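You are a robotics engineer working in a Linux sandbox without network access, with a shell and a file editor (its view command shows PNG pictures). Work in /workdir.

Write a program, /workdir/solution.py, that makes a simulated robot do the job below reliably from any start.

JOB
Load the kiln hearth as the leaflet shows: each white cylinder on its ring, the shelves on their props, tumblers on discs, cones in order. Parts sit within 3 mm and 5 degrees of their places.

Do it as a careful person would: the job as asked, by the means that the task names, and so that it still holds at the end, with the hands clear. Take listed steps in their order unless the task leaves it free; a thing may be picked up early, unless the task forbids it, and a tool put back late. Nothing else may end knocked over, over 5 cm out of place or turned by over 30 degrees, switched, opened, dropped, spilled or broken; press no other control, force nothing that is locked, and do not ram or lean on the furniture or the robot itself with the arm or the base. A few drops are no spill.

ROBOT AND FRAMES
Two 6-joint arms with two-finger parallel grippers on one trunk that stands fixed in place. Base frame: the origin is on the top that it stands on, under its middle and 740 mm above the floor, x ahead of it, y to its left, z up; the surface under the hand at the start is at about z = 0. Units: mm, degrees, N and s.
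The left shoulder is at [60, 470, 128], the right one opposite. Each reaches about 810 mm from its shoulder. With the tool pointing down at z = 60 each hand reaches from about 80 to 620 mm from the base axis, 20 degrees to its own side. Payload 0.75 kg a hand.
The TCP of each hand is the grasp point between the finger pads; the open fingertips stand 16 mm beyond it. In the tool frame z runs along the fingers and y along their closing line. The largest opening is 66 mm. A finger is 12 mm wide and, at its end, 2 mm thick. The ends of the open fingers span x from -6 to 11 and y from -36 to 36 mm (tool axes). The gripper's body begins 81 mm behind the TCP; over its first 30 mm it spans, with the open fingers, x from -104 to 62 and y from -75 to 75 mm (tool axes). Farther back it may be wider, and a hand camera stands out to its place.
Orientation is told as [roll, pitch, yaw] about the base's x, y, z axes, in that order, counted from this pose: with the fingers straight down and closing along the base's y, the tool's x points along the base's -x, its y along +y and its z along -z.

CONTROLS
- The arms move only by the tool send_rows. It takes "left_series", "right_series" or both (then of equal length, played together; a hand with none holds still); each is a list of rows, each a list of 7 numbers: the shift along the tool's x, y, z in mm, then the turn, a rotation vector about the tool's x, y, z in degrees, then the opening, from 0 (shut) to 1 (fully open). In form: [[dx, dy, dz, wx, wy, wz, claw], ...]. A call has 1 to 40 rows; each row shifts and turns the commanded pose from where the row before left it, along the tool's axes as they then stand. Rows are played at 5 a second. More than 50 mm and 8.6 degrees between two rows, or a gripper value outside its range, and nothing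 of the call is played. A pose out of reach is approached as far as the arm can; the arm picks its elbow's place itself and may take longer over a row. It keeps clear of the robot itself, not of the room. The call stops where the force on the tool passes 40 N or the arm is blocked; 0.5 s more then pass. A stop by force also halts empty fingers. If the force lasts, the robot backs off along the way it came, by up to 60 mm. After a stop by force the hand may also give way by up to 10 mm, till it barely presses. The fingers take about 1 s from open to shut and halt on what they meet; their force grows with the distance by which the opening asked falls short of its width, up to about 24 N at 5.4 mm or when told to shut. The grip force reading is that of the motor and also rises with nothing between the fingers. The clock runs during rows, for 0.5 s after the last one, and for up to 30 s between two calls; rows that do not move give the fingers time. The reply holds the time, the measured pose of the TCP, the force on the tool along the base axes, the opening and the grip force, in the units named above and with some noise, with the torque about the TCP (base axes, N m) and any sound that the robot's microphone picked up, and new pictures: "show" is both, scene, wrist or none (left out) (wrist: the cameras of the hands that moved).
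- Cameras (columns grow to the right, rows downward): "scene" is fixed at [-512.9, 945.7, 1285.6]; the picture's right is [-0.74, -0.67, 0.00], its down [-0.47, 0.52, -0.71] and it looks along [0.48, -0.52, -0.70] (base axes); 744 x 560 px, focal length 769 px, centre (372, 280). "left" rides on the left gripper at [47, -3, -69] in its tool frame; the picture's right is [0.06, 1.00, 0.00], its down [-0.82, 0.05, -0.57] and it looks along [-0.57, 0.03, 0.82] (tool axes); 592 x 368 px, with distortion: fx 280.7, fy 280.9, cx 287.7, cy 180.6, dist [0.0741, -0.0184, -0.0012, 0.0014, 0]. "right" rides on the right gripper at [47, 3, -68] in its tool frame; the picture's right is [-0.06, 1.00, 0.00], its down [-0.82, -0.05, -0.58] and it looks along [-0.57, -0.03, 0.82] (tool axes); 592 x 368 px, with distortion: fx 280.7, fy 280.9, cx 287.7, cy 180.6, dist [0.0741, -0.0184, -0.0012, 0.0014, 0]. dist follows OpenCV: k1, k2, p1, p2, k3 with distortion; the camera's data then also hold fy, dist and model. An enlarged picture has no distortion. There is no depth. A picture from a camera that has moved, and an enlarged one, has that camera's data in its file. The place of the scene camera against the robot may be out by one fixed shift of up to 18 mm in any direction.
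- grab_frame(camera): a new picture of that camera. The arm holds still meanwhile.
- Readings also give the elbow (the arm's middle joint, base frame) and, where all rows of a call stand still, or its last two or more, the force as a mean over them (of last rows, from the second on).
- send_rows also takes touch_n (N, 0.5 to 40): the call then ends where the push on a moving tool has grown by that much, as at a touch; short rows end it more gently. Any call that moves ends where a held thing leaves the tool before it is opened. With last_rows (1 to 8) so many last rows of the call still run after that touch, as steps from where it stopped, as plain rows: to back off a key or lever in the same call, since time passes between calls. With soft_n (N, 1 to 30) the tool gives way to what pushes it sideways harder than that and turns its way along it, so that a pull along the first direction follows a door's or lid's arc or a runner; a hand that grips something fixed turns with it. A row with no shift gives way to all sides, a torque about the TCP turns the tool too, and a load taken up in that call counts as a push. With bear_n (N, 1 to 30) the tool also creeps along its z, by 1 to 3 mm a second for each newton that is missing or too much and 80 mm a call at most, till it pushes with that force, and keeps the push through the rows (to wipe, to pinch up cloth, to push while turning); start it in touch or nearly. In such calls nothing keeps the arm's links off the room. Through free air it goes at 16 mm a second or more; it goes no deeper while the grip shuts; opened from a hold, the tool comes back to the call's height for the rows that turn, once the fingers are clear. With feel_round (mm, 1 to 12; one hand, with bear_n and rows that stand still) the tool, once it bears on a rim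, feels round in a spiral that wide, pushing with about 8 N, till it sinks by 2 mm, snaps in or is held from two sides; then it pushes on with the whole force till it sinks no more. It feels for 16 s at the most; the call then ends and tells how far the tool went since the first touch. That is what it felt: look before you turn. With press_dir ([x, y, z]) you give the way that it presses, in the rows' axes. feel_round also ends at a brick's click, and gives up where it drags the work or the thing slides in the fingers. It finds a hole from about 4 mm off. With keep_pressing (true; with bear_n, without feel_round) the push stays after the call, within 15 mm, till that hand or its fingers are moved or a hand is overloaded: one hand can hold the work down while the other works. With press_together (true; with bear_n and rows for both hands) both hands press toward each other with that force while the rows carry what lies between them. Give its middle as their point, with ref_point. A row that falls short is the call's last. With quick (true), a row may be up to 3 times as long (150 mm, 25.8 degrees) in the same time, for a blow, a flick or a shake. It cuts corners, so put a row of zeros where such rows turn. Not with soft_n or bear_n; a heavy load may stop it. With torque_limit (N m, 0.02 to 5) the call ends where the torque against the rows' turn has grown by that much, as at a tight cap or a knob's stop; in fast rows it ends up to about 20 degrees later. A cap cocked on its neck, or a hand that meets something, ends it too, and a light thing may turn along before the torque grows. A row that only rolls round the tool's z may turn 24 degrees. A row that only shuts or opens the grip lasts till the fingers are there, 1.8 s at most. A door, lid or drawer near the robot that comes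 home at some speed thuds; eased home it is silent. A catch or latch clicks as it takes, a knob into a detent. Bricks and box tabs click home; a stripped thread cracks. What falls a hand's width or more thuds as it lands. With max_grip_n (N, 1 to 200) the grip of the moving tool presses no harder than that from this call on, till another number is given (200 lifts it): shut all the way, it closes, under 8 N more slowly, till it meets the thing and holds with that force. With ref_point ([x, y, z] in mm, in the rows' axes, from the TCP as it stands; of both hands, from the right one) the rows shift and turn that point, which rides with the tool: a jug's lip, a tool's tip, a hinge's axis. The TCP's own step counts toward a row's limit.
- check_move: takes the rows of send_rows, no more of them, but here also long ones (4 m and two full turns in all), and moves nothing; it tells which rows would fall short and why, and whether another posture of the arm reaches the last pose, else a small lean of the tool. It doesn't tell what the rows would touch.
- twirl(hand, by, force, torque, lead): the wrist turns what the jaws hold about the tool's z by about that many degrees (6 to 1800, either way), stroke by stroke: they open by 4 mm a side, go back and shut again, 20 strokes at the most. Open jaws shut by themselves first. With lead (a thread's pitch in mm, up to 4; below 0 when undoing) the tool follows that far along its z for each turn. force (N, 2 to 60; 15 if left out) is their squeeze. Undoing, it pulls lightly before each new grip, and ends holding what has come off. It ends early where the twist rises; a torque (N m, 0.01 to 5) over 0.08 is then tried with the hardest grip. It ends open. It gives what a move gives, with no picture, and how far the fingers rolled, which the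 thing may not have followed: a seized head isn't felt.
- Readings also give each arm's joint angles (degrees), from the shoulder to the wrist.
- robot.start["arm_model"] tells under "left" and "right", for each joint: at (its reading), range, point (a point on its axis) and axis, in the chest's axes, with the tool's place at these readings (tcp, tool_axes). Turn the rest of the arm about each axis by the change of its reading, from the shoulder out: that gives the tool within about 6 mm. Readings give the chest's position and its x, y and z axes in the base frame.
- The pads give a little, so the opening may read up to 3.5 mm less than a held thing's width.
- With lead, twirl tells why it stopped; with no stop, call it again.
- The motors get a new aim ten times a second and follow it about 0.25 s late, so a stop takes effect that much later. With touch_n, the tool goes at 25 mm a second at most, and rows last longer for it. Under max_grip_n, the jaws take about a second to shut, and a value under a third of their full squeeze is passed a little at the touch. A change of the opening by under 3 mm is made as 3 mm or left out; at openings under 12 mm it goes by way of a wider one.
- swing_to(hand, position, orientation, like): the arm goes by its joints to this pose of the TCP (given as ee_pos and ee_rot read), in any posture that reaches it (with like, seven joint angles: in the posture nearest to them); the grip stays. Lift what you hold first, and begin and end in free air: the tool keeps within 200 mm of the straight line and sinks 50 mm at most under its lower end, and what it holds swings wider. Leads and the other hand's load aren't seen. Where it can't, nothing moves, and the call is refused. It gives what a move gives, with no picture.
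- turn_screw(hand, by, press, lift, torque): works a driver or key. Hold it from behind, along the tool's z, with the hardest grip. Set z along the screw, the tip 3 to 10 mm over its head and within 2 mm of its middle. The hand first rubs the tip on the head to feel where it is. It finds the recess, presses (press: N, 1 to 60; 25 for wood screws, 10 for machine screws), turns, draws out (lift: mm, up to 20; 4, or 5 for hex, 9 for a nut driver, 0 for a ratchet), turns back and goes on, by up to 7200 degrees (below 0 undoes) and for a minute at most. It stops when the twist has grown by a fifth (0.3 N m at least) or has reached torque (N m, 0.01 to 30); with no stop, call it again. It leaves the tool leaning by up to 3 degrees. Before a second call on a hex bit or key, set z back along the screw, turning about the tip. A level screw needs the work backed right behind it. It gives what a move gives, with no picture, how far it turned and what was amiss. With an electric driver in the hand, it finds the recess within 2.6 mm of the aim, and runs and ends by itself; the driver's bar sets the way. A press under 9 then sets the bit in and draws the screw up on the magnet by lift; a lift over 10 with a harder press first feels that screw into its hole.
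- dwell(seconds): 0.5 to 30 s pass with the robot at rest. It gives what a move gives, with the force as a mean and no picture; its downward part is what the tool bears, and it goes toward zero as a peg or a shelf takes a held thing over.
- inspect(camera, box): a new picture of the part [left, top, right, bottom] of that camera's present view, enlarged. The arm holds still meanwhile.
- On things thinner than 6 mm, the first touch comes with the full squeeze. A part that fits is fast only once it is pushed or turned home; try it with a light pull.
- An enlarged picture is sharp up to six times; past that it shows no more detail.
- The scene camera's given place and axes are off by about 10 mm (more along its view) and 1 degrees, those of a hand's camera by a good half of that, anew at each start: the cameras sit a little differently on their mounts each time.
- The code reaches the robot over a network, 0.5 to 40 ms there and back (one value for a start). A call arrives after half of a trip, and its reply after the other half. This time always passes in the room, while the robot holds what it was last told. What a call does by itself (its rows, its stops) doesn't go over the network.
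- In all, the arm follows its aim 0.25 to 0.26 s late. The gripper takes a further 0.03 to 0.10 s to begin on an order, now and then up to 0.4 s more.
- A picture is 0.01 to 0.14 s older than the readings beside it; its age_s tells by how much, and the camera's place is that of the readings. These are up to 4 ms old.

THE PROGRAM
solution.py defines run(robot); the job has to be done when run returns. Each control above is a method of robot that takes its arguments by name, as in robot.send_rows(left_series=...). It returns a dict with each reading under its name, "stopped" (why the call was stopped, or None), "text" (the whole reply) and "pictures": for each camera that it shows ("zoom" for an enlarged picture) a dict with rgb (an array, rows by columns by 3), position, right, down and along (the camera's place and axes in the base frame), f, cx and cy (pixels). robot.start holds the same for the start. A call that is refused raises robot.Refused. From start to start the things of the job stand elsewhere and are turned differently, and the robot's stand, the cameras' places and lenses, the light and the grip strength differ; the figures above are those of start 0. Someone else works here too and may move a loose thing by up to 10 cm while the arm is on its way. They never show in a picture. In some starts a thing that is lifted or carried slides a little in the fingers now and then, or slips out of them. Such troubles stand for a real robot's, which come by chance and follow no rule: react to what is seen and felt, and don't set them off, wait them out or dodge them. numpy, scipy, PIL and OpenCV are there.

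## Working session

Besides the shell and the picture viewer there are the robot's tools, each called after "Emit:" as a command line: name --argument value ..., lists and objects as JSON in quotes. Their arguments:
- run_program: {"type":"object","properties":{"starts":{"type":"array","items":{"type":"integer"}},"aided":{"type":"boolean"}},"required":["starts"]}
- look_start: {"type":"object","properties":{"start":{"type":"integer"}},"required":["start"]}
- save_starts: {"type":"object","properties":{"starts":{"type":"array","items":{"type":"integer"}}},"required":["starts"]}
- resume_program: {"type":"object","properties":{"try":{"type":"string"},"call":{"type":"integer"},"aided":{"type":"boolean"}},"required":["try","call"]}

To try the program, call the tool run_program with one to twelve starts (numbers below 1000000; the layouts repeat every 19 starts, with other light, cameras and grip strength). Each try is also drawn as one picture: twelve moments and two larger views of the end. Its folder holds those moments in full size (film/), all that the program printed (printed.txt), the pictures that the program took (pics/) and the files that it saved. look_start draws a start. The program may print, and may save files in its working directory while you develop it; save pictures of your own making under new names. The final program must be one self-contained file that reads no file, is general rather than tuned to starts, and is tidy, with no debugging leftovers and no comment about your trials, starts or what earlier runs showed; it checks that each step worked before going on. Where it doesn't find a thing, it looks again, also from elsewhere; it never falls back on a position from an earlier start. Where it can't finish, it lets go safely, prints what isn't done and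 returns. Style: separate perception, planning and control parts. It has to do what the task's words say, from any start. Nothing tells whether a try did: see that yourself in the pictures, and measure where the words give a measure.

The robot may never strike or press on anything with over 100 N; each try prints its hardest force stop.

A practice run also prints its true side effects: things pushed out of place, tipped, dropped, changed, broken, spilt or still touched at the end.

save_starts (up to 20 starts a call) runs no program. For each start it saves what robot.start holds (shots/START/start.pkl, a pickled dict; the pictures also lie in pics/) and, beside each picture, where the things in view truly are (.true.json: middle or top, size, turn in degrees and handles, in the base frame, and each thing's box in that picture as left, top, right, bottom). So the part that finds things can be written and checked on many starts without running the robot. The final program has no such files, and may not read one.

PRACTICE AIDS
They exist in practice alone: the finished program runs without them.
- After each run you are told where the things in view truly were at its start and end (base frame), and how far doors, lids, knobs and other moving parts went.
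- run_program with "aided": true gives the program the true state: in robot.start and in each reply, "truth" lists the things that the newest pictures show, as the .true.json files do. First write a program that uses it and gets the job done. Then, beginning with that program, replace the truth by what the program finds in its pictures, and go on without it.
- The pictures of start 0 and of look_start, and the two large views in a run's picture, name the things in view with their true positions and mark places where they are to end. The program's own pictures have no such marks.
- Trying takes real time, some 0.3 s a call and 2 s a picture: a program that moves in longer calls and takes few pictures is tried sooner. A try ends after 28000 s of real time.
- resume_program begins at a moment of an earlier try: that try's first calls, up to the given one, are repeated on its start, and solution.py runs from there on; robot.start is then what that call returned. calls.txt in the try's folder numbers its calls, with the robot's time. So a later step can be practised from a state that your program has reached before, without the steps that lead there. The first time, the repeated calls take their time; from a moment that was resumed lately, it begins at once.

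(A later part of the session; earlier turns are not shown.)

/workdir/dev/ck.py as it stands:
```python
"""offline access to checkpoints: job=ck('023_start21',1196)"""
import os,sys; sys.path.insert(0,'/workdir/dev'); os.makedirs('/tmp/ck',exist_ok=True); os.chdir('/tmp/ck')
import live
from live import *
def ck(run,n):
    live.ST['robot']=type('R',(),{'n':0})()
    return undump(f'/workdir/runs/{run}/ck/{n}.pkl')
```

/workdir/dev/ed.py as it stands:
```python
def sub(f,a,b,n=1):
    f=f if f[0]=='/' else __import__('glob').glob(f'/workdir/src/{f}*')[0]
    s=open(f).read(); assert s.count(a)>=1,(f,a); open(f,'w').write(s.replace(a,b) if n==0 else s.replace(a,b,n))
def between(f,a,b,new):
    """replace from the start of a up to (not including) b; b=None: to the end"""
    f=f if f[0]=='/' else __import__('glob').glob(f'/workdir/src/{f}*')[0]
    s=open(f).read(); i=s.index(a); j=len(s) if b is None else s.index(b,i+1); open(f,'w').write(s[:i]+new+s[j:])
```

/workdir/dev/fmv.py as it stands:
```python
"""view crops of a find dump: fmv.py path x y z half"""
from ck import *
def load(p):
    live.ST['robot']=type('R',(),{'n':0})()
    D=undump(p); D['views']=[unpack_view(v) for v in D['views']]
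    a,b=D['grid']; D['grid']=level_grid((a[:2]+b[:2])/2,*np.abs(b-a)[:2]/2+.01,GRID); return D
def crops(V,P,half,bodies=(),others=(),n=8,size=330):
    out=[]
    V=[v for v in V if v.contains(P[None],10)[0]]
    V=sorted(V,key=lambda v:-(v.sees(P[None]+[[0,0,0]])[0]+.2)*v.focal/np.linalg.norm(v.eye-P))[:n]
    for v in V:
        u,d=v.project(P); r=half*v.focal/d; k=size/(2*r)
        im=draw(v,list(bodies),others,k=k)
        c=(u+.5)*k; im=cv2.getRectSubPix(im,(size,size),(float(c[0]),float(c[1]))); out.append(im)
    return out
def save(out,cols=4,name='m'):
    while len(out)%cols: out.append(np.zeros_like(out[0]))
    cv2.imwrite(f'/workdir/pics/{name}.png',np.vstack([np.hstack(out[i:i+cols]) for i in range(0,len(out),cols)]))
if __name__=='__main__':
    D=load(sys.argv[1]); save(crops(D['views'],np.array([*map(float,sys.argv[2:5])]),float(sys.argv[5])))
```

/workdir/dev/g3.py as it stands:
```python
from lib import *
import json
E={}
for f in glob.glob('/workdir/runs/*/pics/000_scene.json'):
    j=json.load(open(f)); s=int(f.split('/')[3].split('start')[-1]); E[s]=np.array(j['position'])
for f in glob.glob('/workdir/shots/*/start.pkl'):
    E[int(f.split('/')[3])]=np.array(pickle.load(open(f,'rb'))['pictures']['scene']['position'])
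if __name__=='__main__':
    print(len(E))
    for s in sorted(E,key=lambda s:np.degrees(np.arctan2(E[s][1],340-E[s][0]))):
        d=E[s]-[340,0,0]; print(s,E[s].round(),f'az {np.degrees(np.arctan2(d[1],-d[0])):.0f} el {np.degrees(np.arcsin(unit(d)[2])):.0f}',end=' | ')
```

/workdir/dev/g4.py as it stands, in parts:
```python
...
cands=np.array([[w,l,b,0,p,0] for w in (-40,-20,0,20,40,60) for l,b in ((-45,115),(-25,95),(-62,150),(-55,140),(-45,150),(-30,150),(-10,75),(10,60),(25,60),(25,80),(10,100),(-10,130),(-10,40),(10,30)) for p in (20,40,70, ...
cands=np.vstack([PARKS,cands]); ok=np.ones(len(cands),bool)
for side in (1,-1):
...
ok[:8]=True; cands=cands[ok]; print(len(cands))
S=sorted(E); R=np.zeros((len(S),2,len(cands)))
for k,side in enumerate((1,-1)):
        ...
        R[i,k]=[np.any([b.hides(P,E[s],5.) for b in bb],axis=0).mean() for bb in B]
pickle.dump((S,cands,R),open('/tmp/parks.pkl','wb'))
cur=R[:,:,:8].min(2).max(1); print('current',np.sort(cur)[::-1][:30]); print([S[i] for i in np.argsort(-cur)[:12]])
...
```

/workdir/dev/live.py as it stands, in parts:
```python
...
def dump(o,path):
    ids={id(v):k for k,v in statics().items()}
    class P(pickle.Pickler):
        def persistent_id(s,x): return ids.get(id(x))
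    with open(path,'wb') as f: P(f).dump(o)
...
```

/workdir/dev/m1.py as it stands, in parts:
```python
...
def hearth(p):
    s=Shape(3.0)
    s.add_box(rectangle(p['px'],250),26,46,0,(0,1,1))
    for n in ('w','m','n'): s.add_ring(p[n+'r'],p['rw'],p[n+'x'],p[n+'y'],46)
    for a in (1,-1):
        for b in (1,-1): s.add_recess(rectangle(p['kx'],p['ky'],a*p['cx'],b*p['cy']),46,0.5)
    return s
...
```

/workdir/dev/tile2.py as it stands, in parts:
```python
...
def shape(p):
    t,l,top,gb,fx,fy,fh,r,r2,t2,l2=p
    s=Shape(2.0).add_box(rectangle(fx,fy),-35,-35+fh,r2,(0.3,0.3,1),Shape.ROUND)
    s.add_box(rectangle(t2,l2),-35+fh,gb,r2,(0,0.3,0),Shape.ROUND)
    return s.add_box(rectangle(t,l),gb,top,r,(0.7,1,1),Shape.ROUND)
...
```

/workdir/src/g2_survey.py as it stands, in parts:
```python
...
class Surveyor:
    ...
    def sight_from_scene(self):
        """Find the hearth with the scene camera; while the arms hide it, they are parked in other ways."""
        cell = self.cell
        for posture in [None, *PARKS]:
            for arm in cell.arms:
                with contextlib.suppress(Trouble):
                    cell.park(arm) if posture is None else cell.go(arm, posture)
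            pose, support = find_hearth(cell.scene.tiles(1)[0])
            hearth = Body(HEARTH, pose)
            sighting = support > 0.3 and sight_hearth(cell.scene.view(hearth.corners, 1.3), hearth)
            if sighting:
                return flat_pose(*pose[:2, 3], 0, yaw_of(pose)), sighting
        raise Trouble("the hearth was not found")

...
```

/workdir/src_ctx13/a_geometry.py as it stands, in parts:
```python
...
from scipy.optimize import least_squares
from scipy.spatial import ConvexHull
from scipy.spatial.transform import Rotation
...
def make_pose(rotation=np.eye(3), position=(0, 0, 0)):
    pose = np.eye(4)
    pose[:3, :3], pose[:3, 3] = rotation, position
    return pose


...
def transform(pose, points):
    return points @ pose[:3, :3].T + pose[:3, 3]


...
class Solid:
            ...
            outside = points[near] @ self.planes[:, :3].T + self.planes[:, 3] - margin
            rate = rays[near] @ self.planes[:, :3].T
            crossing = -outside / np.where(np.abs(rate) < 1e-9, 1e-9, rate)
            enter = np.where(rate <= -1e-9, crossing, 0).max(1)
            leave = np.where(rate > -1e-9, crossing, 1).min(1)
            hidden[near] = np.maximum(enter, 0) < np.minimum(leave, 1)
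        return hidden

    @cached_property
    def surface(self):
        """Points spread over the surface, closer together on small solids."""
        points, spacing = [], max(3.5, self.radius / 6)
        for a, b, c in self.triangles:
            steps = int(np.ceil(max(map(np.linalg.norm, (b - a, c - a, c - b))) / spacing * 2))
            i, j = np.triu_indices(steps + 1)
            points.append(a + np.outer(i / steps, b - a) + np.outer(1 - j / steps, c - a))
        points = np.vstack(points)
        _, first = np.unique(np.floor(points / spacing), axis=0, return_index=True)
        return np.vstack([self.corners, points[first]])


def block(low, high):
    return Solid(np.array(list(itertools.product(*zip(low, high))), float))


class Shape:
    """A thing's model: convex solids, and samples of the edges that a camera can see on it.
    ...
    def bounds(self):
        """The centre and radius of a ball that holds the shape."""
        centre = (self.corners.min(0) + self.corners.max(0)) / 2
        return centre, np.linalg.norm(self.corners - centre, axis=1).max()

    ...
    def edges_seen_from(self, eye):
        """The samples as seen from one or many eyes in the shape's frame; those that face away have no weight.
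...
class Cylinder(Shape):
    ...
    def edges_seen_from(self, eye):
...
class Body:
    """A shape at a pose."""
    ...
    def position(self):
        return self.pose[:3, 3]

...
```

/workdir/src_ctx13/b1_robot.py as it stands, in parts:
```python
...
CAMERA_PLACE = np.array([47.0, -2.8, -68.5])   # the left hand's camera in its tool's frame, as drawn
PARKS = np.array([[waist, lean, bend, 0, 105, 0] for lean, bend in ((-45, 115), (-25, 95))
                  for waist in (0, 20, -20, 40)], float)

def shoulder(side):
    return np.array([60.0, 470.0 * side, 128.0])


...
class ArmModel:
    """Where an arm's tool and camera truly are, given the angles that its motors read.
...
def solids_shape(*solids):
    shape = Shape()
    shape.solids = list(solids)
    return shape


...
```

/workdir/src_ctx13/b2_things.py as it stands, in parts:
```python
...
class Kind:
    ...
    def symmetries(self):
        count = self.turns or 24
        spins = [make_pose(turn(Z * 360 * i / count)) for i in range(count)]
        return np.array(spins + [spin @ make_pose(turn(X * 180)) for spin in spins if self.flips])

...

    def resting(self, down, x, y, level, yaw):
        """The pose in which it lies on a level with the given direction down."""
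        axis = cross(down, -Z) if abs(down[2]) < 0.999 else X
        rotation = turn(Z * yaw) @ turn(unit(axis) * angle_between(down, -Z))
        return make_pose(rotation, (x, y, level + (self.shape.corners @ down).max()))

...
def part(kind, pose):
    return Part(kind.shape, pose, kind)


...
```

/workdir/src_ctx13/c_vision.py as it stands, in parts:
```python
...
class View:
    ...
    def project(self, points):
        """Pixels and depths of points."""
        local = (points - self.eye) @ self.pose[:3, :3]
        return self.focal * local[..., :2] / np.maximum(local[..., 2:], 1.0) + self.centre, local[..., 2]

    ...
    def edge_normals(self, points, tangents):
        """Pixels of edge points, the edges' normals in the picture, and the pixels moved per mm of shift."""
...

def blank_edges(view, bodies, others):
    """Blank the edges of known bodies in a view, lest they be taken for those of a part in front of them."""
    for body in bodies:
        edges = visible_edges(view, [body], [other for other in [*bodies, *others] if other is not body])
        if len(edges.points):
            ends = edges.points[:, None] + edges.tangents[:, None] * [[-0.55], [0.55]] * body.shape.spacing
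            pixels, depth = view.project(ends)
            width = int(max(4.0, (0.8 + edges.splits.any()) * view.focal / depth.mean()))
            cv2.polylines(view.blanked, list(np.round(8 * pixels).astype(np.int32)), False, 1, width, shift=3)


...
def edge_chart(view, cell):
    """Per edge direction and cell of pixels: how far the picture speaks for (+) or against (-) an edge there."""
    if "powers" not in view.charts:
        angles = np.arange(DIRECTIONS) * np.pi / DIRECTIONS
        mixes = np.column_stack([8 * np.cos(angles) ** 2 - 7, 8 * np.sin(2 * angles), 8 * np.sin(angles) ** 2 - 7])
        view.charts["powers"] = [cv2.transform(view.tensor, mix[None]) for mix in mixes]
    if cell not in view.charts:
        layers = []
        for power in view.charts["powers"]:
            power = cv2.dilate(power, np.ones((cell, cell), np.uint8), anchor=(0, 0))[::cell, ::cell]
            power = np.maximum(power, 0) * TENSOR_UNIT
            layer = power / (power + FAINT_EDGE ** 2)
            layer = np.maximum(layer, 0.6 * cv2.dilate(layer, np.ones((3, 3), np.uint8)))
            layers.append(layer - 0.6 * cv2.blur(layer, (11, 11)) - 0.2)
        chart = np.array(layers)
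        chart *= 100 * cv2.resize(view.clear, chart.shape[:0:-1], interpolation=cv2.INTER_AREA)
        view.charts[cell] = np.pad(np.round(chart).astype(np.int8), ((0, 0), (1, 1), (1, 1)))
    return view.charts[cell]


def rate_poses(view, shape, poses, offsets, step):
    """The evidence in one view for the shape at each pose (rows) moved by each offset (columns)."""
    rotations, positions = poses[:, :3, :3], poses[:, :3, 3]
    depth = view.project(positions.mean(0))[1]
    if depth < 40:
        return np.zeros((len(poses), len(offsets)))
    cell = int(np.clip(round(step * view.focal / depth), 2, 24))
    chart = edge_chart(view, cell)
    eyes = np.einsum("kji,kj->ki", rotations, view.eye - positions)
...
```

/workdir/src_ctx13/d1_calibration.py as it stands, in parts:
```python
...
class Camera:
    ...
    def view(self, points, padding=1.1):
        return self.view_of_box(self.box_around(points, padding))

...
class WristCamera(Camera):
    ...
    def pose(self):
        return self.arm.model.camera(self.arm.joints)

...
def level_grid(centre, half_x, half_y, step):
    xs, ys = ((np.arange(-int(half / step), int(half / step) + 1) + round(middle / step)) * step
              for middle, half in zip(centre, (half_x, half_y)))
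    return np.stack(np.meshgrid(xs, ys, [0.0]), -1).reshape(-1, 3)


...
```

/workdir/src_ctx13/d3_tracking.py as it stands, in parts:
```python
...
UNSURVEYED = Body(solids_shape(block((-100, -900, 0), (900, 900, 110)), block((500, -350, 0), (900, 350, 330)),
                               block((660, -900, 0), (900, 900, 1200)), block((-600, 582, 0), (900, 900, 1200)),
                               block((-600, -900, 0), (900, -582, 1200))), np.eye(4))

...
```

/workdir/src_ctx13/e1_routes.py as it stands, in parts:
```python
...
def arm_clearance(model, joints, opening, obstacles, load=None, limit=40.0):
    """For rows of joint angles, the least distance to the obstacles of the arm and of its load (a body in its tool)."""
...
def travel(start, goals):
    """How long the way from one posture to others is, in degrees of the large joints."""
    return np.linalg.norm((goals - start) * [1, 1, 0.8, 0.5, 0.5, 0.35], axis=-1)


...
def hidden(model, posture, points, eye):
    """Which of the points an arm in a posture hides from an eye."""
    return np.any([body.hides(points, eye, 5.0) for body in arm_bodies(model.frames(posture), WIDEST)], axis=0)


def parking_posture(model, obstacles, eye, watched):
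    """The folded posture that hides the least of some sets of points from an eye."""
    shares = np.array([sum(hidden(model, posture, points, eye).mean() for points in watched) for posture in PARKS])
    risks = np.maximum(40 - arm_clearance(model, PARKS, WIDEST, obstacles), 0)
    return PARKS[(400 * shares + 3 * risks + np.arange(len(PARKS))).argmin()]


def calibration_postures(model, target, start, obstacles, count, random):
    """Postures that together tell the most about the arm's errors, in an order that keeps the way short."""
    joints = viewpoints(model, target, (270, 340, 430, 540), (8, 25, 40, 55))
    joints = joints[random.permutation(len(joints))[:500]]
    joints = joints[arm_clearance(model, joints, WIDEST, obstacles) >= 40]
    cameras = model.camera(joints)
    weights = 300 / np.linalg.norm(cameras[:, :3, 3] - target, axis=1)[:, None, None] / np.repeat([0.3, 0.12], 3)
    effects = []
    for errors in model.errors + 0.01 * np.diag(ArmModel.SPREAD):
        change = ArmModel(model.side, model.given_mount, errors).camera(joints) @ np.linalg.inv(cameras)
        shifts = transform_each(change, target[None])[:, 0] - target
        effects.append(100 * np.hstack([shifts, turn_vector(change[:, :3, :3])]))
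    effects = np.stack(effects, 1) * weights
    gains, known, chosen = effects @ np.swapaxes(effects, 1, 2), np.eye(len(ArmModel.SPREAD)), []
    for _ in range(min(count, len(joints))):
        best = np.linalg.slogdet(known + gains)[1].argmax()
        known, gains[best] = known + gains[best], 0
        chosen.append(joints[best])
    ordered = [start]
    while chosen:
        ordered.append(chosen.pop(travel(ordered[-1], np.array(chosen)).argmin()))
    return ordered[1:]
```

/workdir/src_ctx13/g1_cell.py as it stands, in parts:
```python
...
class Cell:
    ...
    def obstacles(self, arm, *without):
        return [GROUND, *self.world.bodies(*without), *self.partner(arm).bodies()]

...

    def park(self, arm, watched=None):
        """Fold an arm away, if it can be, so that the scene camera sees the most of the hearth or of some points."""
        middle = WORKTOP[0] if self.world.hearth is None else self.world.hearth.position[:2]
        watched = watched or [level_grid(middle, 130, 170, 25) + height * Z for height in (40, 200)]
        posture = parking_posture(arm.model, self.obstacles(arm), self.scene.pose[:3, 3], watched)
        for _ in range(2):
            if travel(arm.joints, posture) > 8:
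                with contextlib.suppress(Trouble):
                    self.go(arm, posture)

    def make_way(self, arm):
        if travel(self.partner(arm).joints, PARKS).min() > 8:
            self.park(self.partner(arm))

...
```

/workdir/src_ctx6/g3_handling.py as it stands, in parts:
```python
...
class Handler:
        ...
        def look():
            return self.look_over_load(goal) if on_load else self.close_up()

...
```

View /workdir/pics/m.png

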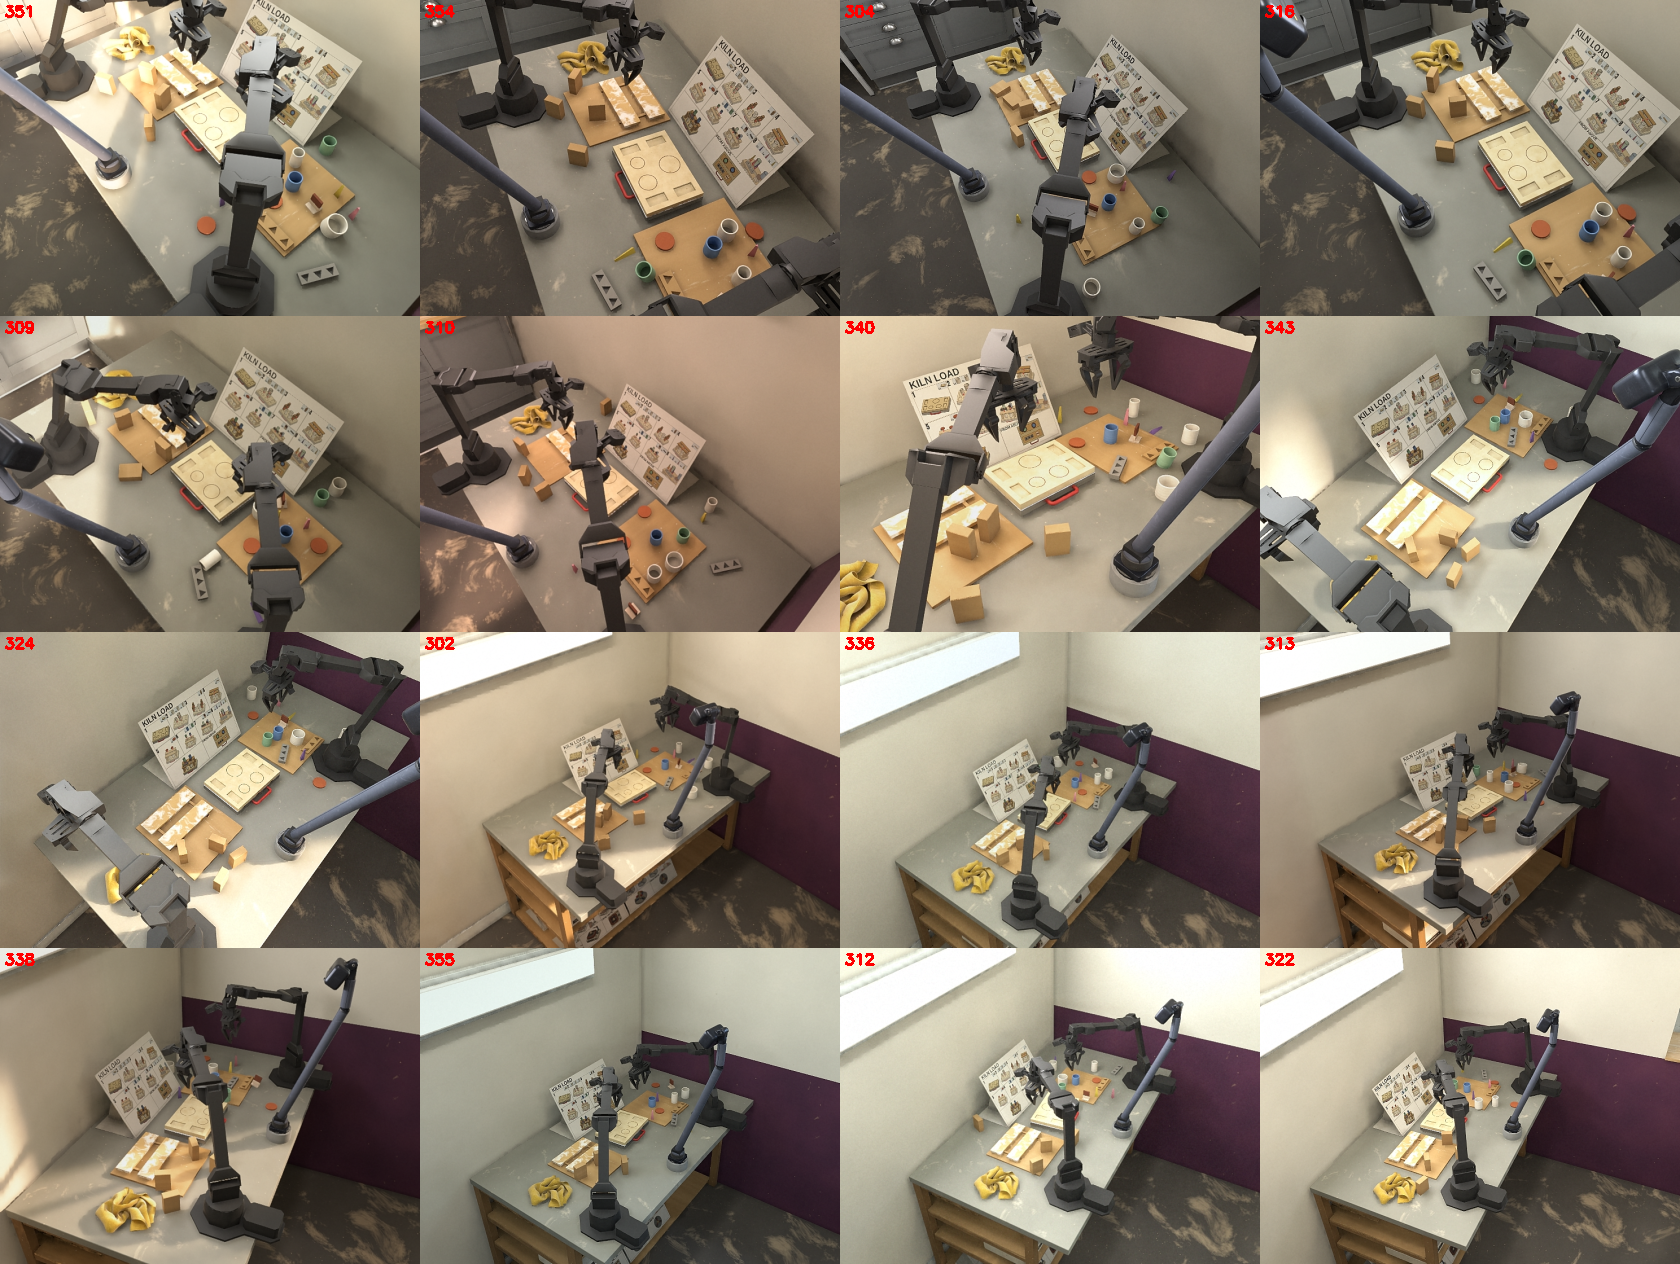

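```bash
cd /workdir/dev; python - <<'EOF'
s=open('g4.py').read()
a=s.index("cands=np.vstack([PARKS"); b=s.index("S=sorted(E)")
s=s[:a]+'''cands=np.vstack([PARKS,cands]); U=Body(solids_shape(*[x for i,x in enumerate(UNSURVEYED.shape.solids) if i!=3],block((-600,900,0),(900,1200,1200))),np.eye(4))
OK=[arm_clearance(ArmModel(side,np.eye(4)),cands,WIDEST,[GROUND,*STAND,U],limit=60) for side in (1,-1)]
print(OK[0][:8],OK[1][:8])
ok=OK[0]>=40; ok[:8]=True; cands=cands[ok]; OK=np.array(OK)[:,ok]; print(len(cands))
'''+s[b:]
s=s.replace("pickle.dump((S,","R+=np.maximum(40-OK,0)*3/400\npickle.dump((S,")
open('g4.py','w').write(s)
EOF
python g4.py
```

```text
19 [ 295. -113.] [382.  90.]
[60. 60. 60. 60. 60. 60. 60. 60.] [ 36.   -12.43 -15.68 -74.2   36.    19.48 -48.96 -17.85]
173
current [0.54 0.53 0.51 0.47 0.43 0.41 0.38 0.37 0.33 0.32 0.23 0.18 0.18 0.17 0.14 0.13 0.13 0.12 0.11 0.11 0.09 0.08 0.07 0.07 0.07 0.05 0.04 0.03 0.03 0.03]
[322, 91, 338, 312, 113, 147, 17, 211, 357, 352, 331, 344]
[-40. -45. 150.   0.  20.   0.] [277.48 652.49 190.2 ] [0.21 0.18 0.18 0.17 0.14 0.13 0.1  0.09 0.07 0.05 0.04 0.04 0.03 0.03]
[20. 10. 30.  0. 20.  0.] [508.44 306.78 742.84] [0.21 0.1  0.08 0.07 0.06 0.05 0.05 0.04 0.04 0.04 0.04 0.03 0.03 0.02]
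[-20.  25.  60.   0. 105.   0.] [478.44 622.3  203.72] [0.21 0.1  0.04 0.04 0.03 0.03 0.02 0.02 0.01 0.01 0.01 0.   0.   0.  ]
[  0. -62. 150.   0.  20.   0.] [313.31 470.   270.48] [0.21 0.1  0.04 0.03 0.03 0.03 0.02 0.02 0.01 0.01 0.01 0.   0.   0.  ]
[ 20. -10.  75.   0.  20.   0.] [509.29 306.47 578.08] [0.21 0.1  0.04 0.03 0.03 0.03 0.02 0.01 0.01 0.01 0.01 0.   0.   0.  ]
[  0. -45. 115.   0. 105.   0.] [189.63 470.   285.93] [0.21 0.1  0.04 0.03 0.03 0.03 0.02 0.01 0.01 0.01 0.01 0.   0.   0.  ]
```

```bash
cd /workdir/dev; python - <<'EOF'
from ed import *
between('b1',"PARKS = np.array","\n\ndef shoulder",'''PARKS = np.array([*([waist, lean, bend, 0, 105, 0] for lean, bend in ((-45, 115), (-25, 95))
                    for waist in (0, 20, -20, 40)),
                  [0, -62, 150, 0, 25, 0], [-40, -45, 145, 0, 25, 0], [-20, 22, 60, 0, 105, 0], [0, -10, 70, 0, 25, 0]])
''')
sub('d3','''block((660, -900, 0), (900, 900, 1200)), block((-600, 582, 0), (900, 900, 1200)),
                               block((-600, -900, 0), (900, -582, 1200))), np.eye(4))''','''block((660, -900, 0), (900, 900, 1200)), block((-600, -900, 0), (900, -582, 1200))),
                  np.eye(4))''')
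between('e1',"def parking_posture","\n\ndef calibration_postures",'''def parking_postures(model, obstacles, eye, watched):
    """The postures in which an arm can rest safely; first those that hide the least of some sets of points."""
    shares = np.array([sum(hidden(model, posture, points, eye).mean() for points in watched) for posture in PARKS])
    risks = np.maximum(40 - arm_clearance(model, PARKS, WIDEST, obstacles), 0)
    order = np.argsort(400 * shares + 3 * risks + 1.5 * np.arange(len(PARKS)))
    return PARKS[order[risks[order] < risks.min() + 15]]
''')
between('g1',"    def park(","    def make_way",'''    def park(self, arm, watched=None, rank=0):
        """Fold an arm away, if it can be, so that the scene camera sees the most of the hearth or of some points."""
        middle = WORKTOP[0] if self.world.hearth is None else self.world.hearth.position[:2]
        watched = watched or [level_grid(middle, 130, 170, 25) + height * Z for height in (40, 200)]
        postures = parking_postures(arm.model, self.obstacles(arm), self.scene.pose[:3, 3], watched)
        for posture in np.roll(postures, -rank, axis=0)[:2].repeat(2, axis=0):
            with contextlib.suppress(Trouble):
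                return travel(arm.joints, posture) > 8 and self.go(arm, posture)

''')
sub('g2','''        for posture in [None, *PARKS]:
            for arm in cell.arms:
                with contextlib.suppress(Trouble):
                    cell.park(arm) if posture is None else cell.go(arm, posture)
''','''        for rank in range(len(PARKS)):
            for arm in cell.arms:
                cell.park(arm, rank=rank)
''')
EOF
ls /workdir/runs/038_start21{0,3,5,6}/fm | tr '\n' ' '; python fmv.py /workdir/runs/038_start210/fm/$(ls /workdir/runs/038_start210/fm | sort -n | awk -F_ '$1>613' | head -1) 468 24 25 170
```

```text
/workdir/runs/038_start210/fm: 1001_find.pkl 1022_find.pkl 1116_find.pkl 1137_find.pkl 1231_find.pkl 1324_find.pkl 1398_find.pkl 1418_find.pkl 1512_find.pkl 1603_find.pkl 1697_find.pkl 1929_find.pkl 2003_find.pkl 2023_find.pkl 2117_find.pkl 2149_find.pkl 2243_find.pkl 2263_find.pkl 2337_find.pkl 240_find.pkl 2486_find.pkl 2580_find.pkl 2601_find.pkl 262_find.pkl 2695_find.pkl 2715_find.pkl 2789_find.pkl 2823_find.pkl 2917_find.pkl 2959_find.pkl 3053_find.pkl 342_find.pkl 531_find.pkl 634_find.pkl 728_find.pkl 822_find.pkl 892_find.pkl 927_find.pkl  /workdir/runs/038_start213/fm: 1032_find.pkl 1071_find.pkl 1166_find.pkl 1261_find.pkl 1399_find.pkl 1494_find.pkl 1589_find.pkl 1664_find.pkl 1759_find.pkl 1854_find.pkl 1929_find.pkl 2024_find.pkl 2119_find.pkl 2194_find.pkl 2213_find.pkl 2308_find.pkl 2368_find.pkl 2463_find.pkl 247_find.pkl 2493_find.pkl 2568_find.pkl 2598_find.pkl 2693_find.pkl 269_find.pkl 2729_find.pkl 2824_find.pkl 2854_find.pkl 2929_find.pkl 2959_find.pkl 302_find.pkl 394_find.pkl 531_find.pkl 614_find.pkl 713_find.pkl 808_find.pkl 862_find.pkl 957_find.pkl  /workdir/runs/038_start215/fm: 1051_find.pkl 1094_find.pkl 1170_find.pkl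 1263_find.pkl 1287_find.pkl 1360_find.pkl 1381_find.pkl 1418_find.pkl 1511_find.pkl 1691_find.pkl 1730_find.pkl 1823_find.pkl 1896_find.pkl 1916_find.pkl 2009_find.pkl 2048_find.pkl 2114_find.pkl 212_find.pkl 2214_find.pkl 2327_find.pkl 2403_find.pkl 2496_find.pkl 2519_find.pkl 2592_find.pkl 2652_find.pkl 2745_find.pkl 288_find.pkl 2916_find.pkl 308_find.pkl 395_find.pkl 482_find.pkl 717_find.pkl 810_find.pkl 883_find.pkl 958_find.pkl  /workdir/runs/038_start216/fm: 1099_find.pkl 1126_find.pkl 1141_find.pkl 1156_find.pkl 1171_find.pkl 1186_find.pkl 245_find.pkl 333_find.pkl 429_find.pkl 626_find.pkl 720_find.pkl 858_find.pkl 975_find.pkl 
```

View /workdir/pics/m.png

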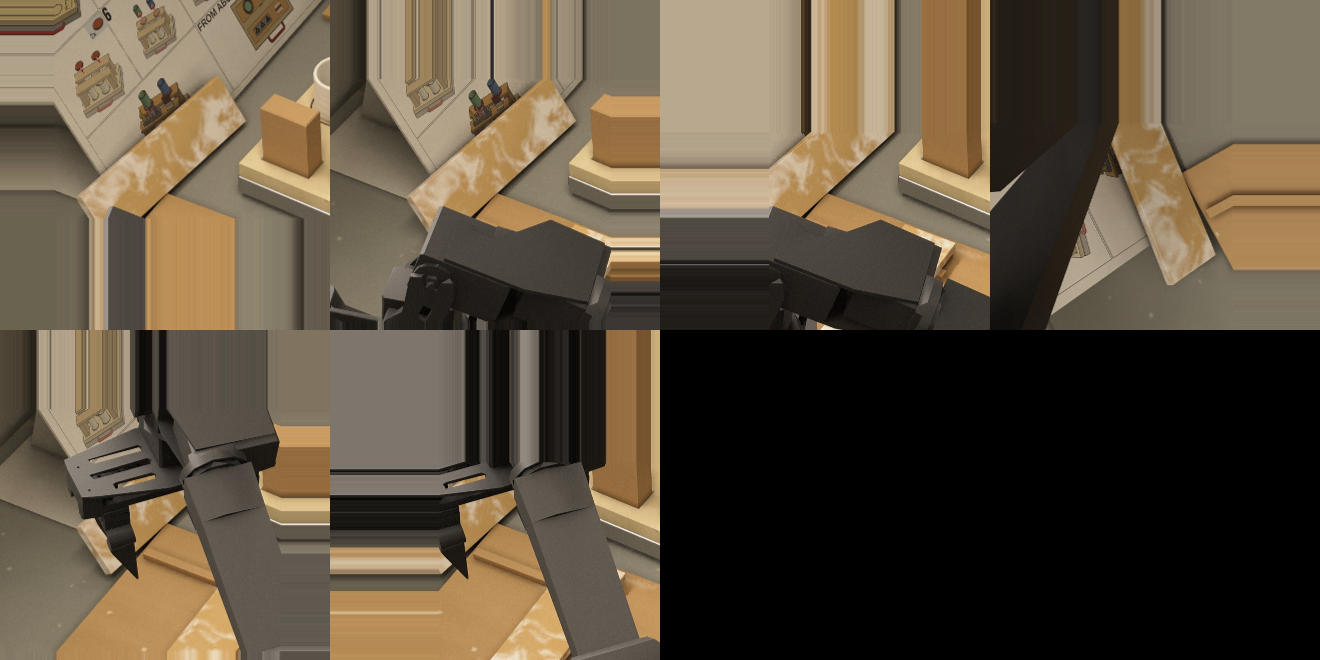

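```bash
cd /workdir/dev; cat > g5.py <<'EOF'
from fmv import *
out=[]
for p,name in (('038_start213/fm/713','kiln shelf'),('038_start215/fm/717','kiln shelf'),('038_start216/fm/1099','cone plaque')):
    D=load(f'/workdir/runs/{p}_find.pkl'); T={}
    for n,tr in D['truth']:
        for t in tr:
            if t['name']==name: T[tuple(t['centre'])]=t
    W=D['world']; 
    for c,t in T.items():
        if min(np.linalg.norm(b.position-c) for b in W.parts)>6: print(p,t); P=np.array(c)
    out+=crops(D['views'],P,170 if 'shelf' in name else 100,n=4,size=400)
save(out)
EOF
python g5.py
```

```text
038_start213/fm/713 {'name': 'kiln shelf', 'centre': [463.0, 112.0, 28.0], 'size': [226.0, 58.0, 10.0], 'yaw': -67.0, 'tilt': 12, 'foot_top_z': [17.0, 39.0]}
038_start215/fm/717 {'name': 'kiln shelf', 'centre': [413.0, 231.0, 79.0], 'size': [226.0, 58.0, 10.0], 'yaw': -87.0, 'tilt': 36, 'foot_top_z': [9.0, 148.0]}
038_start215/fm/717 {'name': 'kiln shelf', 'centre': [412.0, 42.0, 121.0], 'size': [226.0, 58.0, 10.0], 'yaw': -87.0, 'tilt': 0, 'foot_top_z': [116.0, 126.0]}
038_start216/fm/1099 {'name': 'cone plaque', 'centre': [234.0, -202.0, 13.0], 'size': [100.0, 30.0, 14.0], 'yaw': -84.0, 'tilt': 174, 'foot_top_z': [0.0, 25.0]}
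```

View /workdir/pics/m.png

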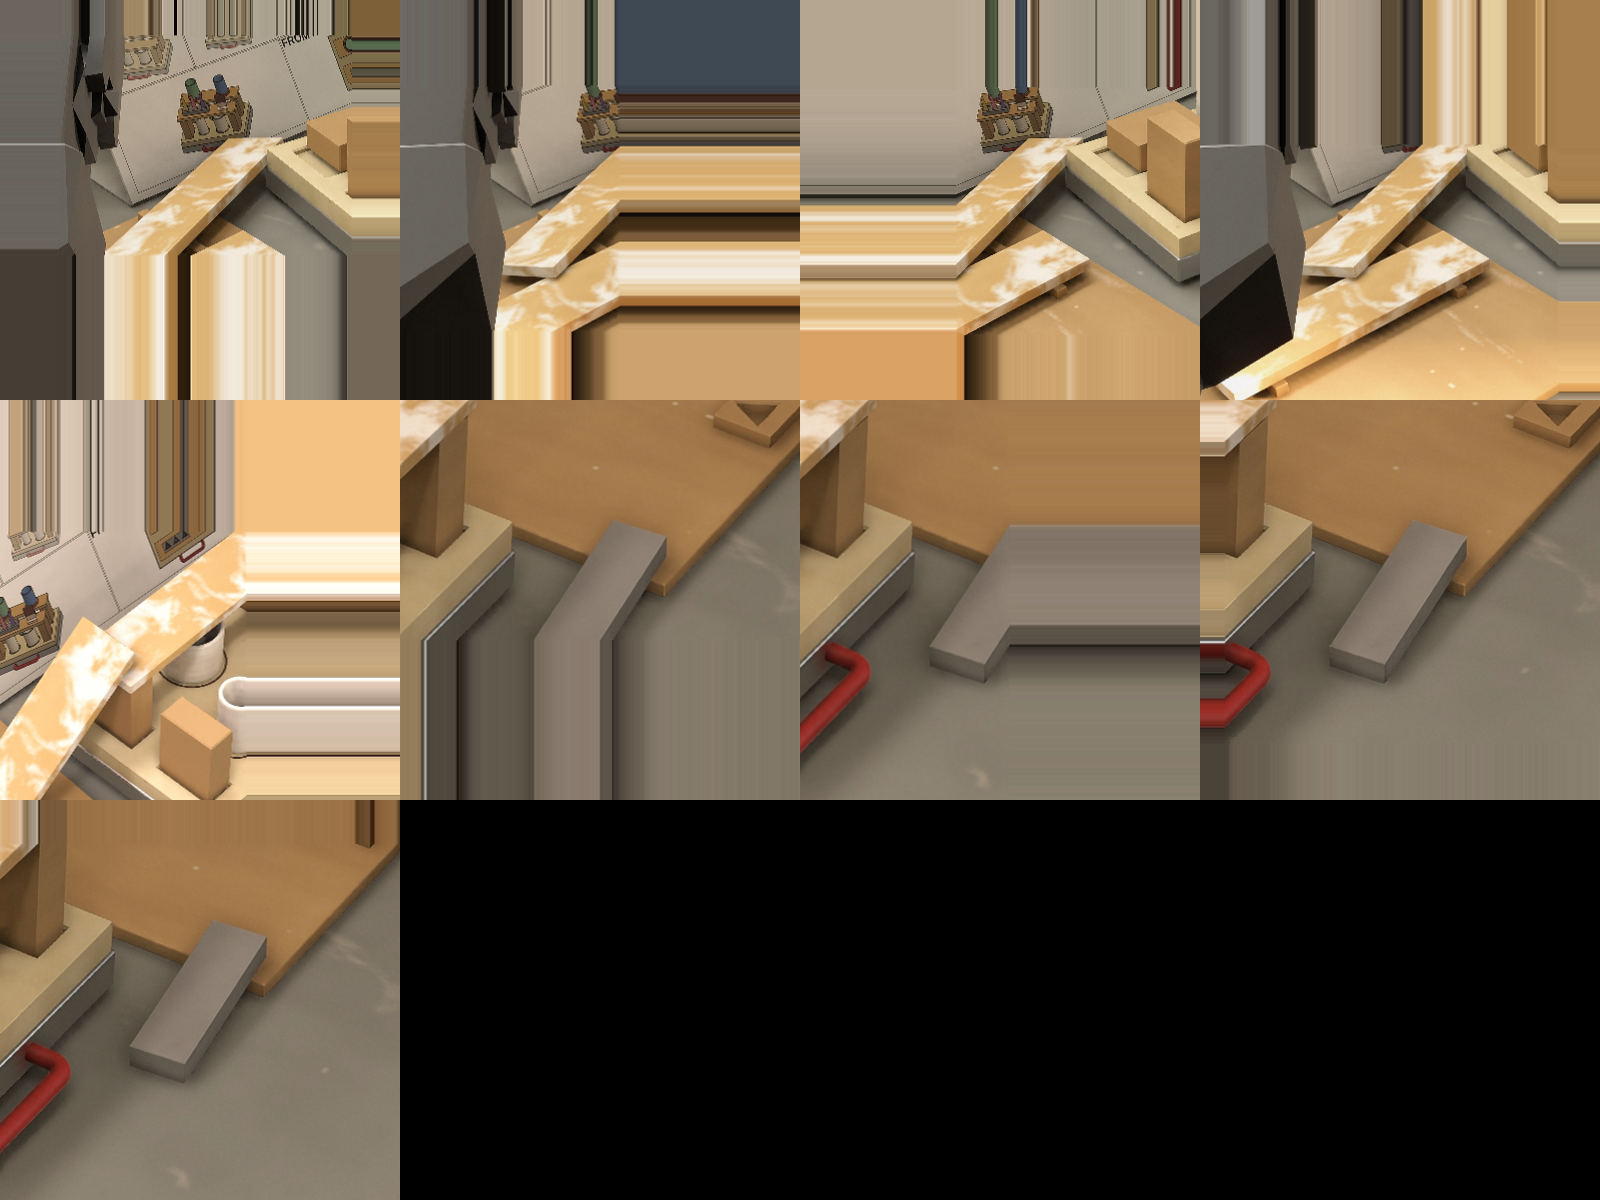

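```bash
cd /workdir/dev; python - <<'EOF'
from ed import *
sub('a_',"from scipy.spatial import ConvexHull","from scipy.spatial import ConvexHull, KDTree")
sub('b2','''    def resting(self, down,''','''    @cached_property
    def grain(self):
        """How near to its pose a guess has to come for the fit to find it."""
        return 1.3 * self.shape.bounds[1] ** 0.5

    @cached_property
    def tumbles(self):
        """Turns about its centre of mass that, between them, come near to every way in which it can look."""
        rotations, half = Rotation.random(60000, 0).as_matrix(), np.ptp(self.shape.corners, axis=0) / 2
        tree, covered, poses = KDTree((rotations * half).reshape(-1, 9)), np.zeros(len(rotations), bool), []
        for index, rotation in enumerate(rotations):
            if not covered[index]:
                alike = (rotation @ self.symmetries[:, :3, :3] * half).reshape(-1, 9)
                covered[list(itertools.chain(*tree.query_ball_point(alike, self.grain)))] = True
                poses.append(make_pose(rotation, -rotation @ self.mass_centre))
        return np.array(poses)

    def resting(self, down,''')
sub('c_','''def blank_edges(view, bodies, others):
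    """Blank the edges of known bodies in a view, lest they be taken for those of a part in front of them."""''','''def blank_edges(view, bodies, others, width=0.8):
    """Blank the edges of known bodies in a view, lest they be taken for those of another part."""''')
sub('c_','''            width = int(max(4.0, (0.8 + edges.splits.any()) * view.focal / depth.mean()))
            cv2.polylines(view.blanked, list(np.round(8 * pixels).astype(np.int32)), False, 1, width, shift=3)''','''            stroke = int(max(4.0, (width + edges.splits.any()) * view.focal / depth.mean()))
            cv2.polylines(view.blanked, list(np.round(8 * pixels).astype(np.int32)), False, 1, stroke, shift=3)''')
sub('c_','''        view.charts["powers"] = [cv2.transform(view.tensor, mix[None]) for mix in mixes]''','''        view.charts["powers"] = [cv2.transform(view.tensor, mix[None]) * (view.blanked == 0) for mix in mixes]''')
between('c_',"def rate_poses",None,'''def rate_poses(view, shape, poses, offsets, step, lifts=0.0):
    """The evidence in one view for the shape at each pose (rows) moved by each offset (columns).

    Each of these may also be raised by a lift of its own; those whose lift is NaN are left out.
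    """
    rotations, positions = poses[:, :3, :3], poses[:, :3, 3]
    ratings, depth = np.zeros((len(poses), len(offsets)), np.float32), view.project(positions.mean(0))[1]
    if depth < 40:
        return ratings
    cell = int(np.clip(round(step * view.focal / depth), 2, 24))
    chart = edge_chart(view, cell)
    eyes = np.einsum("kji,kj->ki", rotations, view.eye - positions)
    points, tangents, _, _, weights = shape.edges_seen_from(eyes)
    strongest = np.argsort(-weights, axis=1, kind="stable")[:, :int((weights > 0).sum(1).max())]
    weights = np.take_along_axis(weights, strongest, 1).astype(np.float32)
    points = np.take_along_axis(points, strongest[..., None], 1) @ rotations.transpose(0, 2, 1) + positions[:, None]
    normals = view.edge_normals(points, tangents[strongest] @ rotations.transpose(0, 2, 1))[1]
    layers = np.round(np.arctan2(normals[..., 1], normals[..., 0]) / np.pi * DIRECTIONS).astype(np.int32) % DIRECTIONS
    local, moves, up = ((v @ view.pose[:3, :3]).astype(np.float32) for v in (points - view.eye, offsets, Z))
    origin = ((view.centre + 0.5) / cell + 1).astype(np.float32)
    _, height, width = chart.shape
    for index, lift in enumerate(np.broadcast_to(np.float32(lifts), ratings.shape)):
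        tried = np.flatnonzero(~np.isnan(lift))
        x, y, z = local[index].T[:, None] + (moves[tried] + lift[tried, None] * up).T[..., None]
        scale = np.float32(view.focal / cell) / np.maximum(z, 10)
        column = (x * scale + origin[0]).clip(0, width - 1).astype(np.int32)
        row = (y * scale + origin[1]).clip(0, height - 1).astype(np.int32)
        found = chart.ravel().take((layers[index] * height + row) * width + column)
        ratings[index, tried] = found.astype(np.float32) @ weights[index] / 100
    return ratings
''')
EOF
cat > g6.py <<'EOF'
from fmv import *
for k in KINDS[2:]:
    t=time.time(); print(k.name,f'{k.grain:.1f}',len(k.tumbles),len(k.shape.solids[0].surface),f'{time.time()-t:.1f}')
EOF
python g6.py; cat w1.py | head -40; ls /workdir/data
```

```text
narrow cylinder 7.7 188 408 0.2
green tumbler 7.5 186 384 0.2
blue tumbler 7.5 186 384 0.2
prop 9.0 882 232 0.2
shelf 14.0 1589 104 0.2
disc 6.7 91 303 0.2
plaque 9.4 2254 104 0.2
tile 7.9 1196 244 0.2
yellow cone 7.4 462 92 0.1
pink cone 7.4 462 92 0.1
purple cone 7.4 462 92 0.1
from ck import *
for run in sys.argv[1:]:
    views,w=undump(f'/tmp/views_{run}.pkl')
    known=w.bodies(); t=time.time()
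    found=find_parts(views,w.missing,[],level_grid(*WORKTOP,GRID),w.supports,known)
    print(run,len(found),'plain',sum(c.plain for c in found),f'{time.time()-t:.0f}s',' | '.join(f'{c.part.kind.name[:6]} {c.fit.support:.2f}/{c.likeness:.2f}/{c.blending:.2f}' for c in found if c.part.kind.vivid))
crops.pkl
fm161
found0.pkl
found1.pkl
found11.pkl
found12.pkl
found13.pkl
found14.pkl
found15.pkl
found16.pkl
found2.pkl
found3.pkl
found4.pkl
found5.pkl
found6.pkl
found7.pkl
found8.pkl
found9.pkl
leaf.npy
leafbig.pkl
s0.pkl
s1.pkl
s11.pkl
s12.pkl
s13.pkl
s14.pkl
s15.pkl
s16.pkl
s2.pkl
s3.pkl
s4.pkl
s5.pkl
s6.pkl
s7.pkl
s8.pkl
s9.pkl
```

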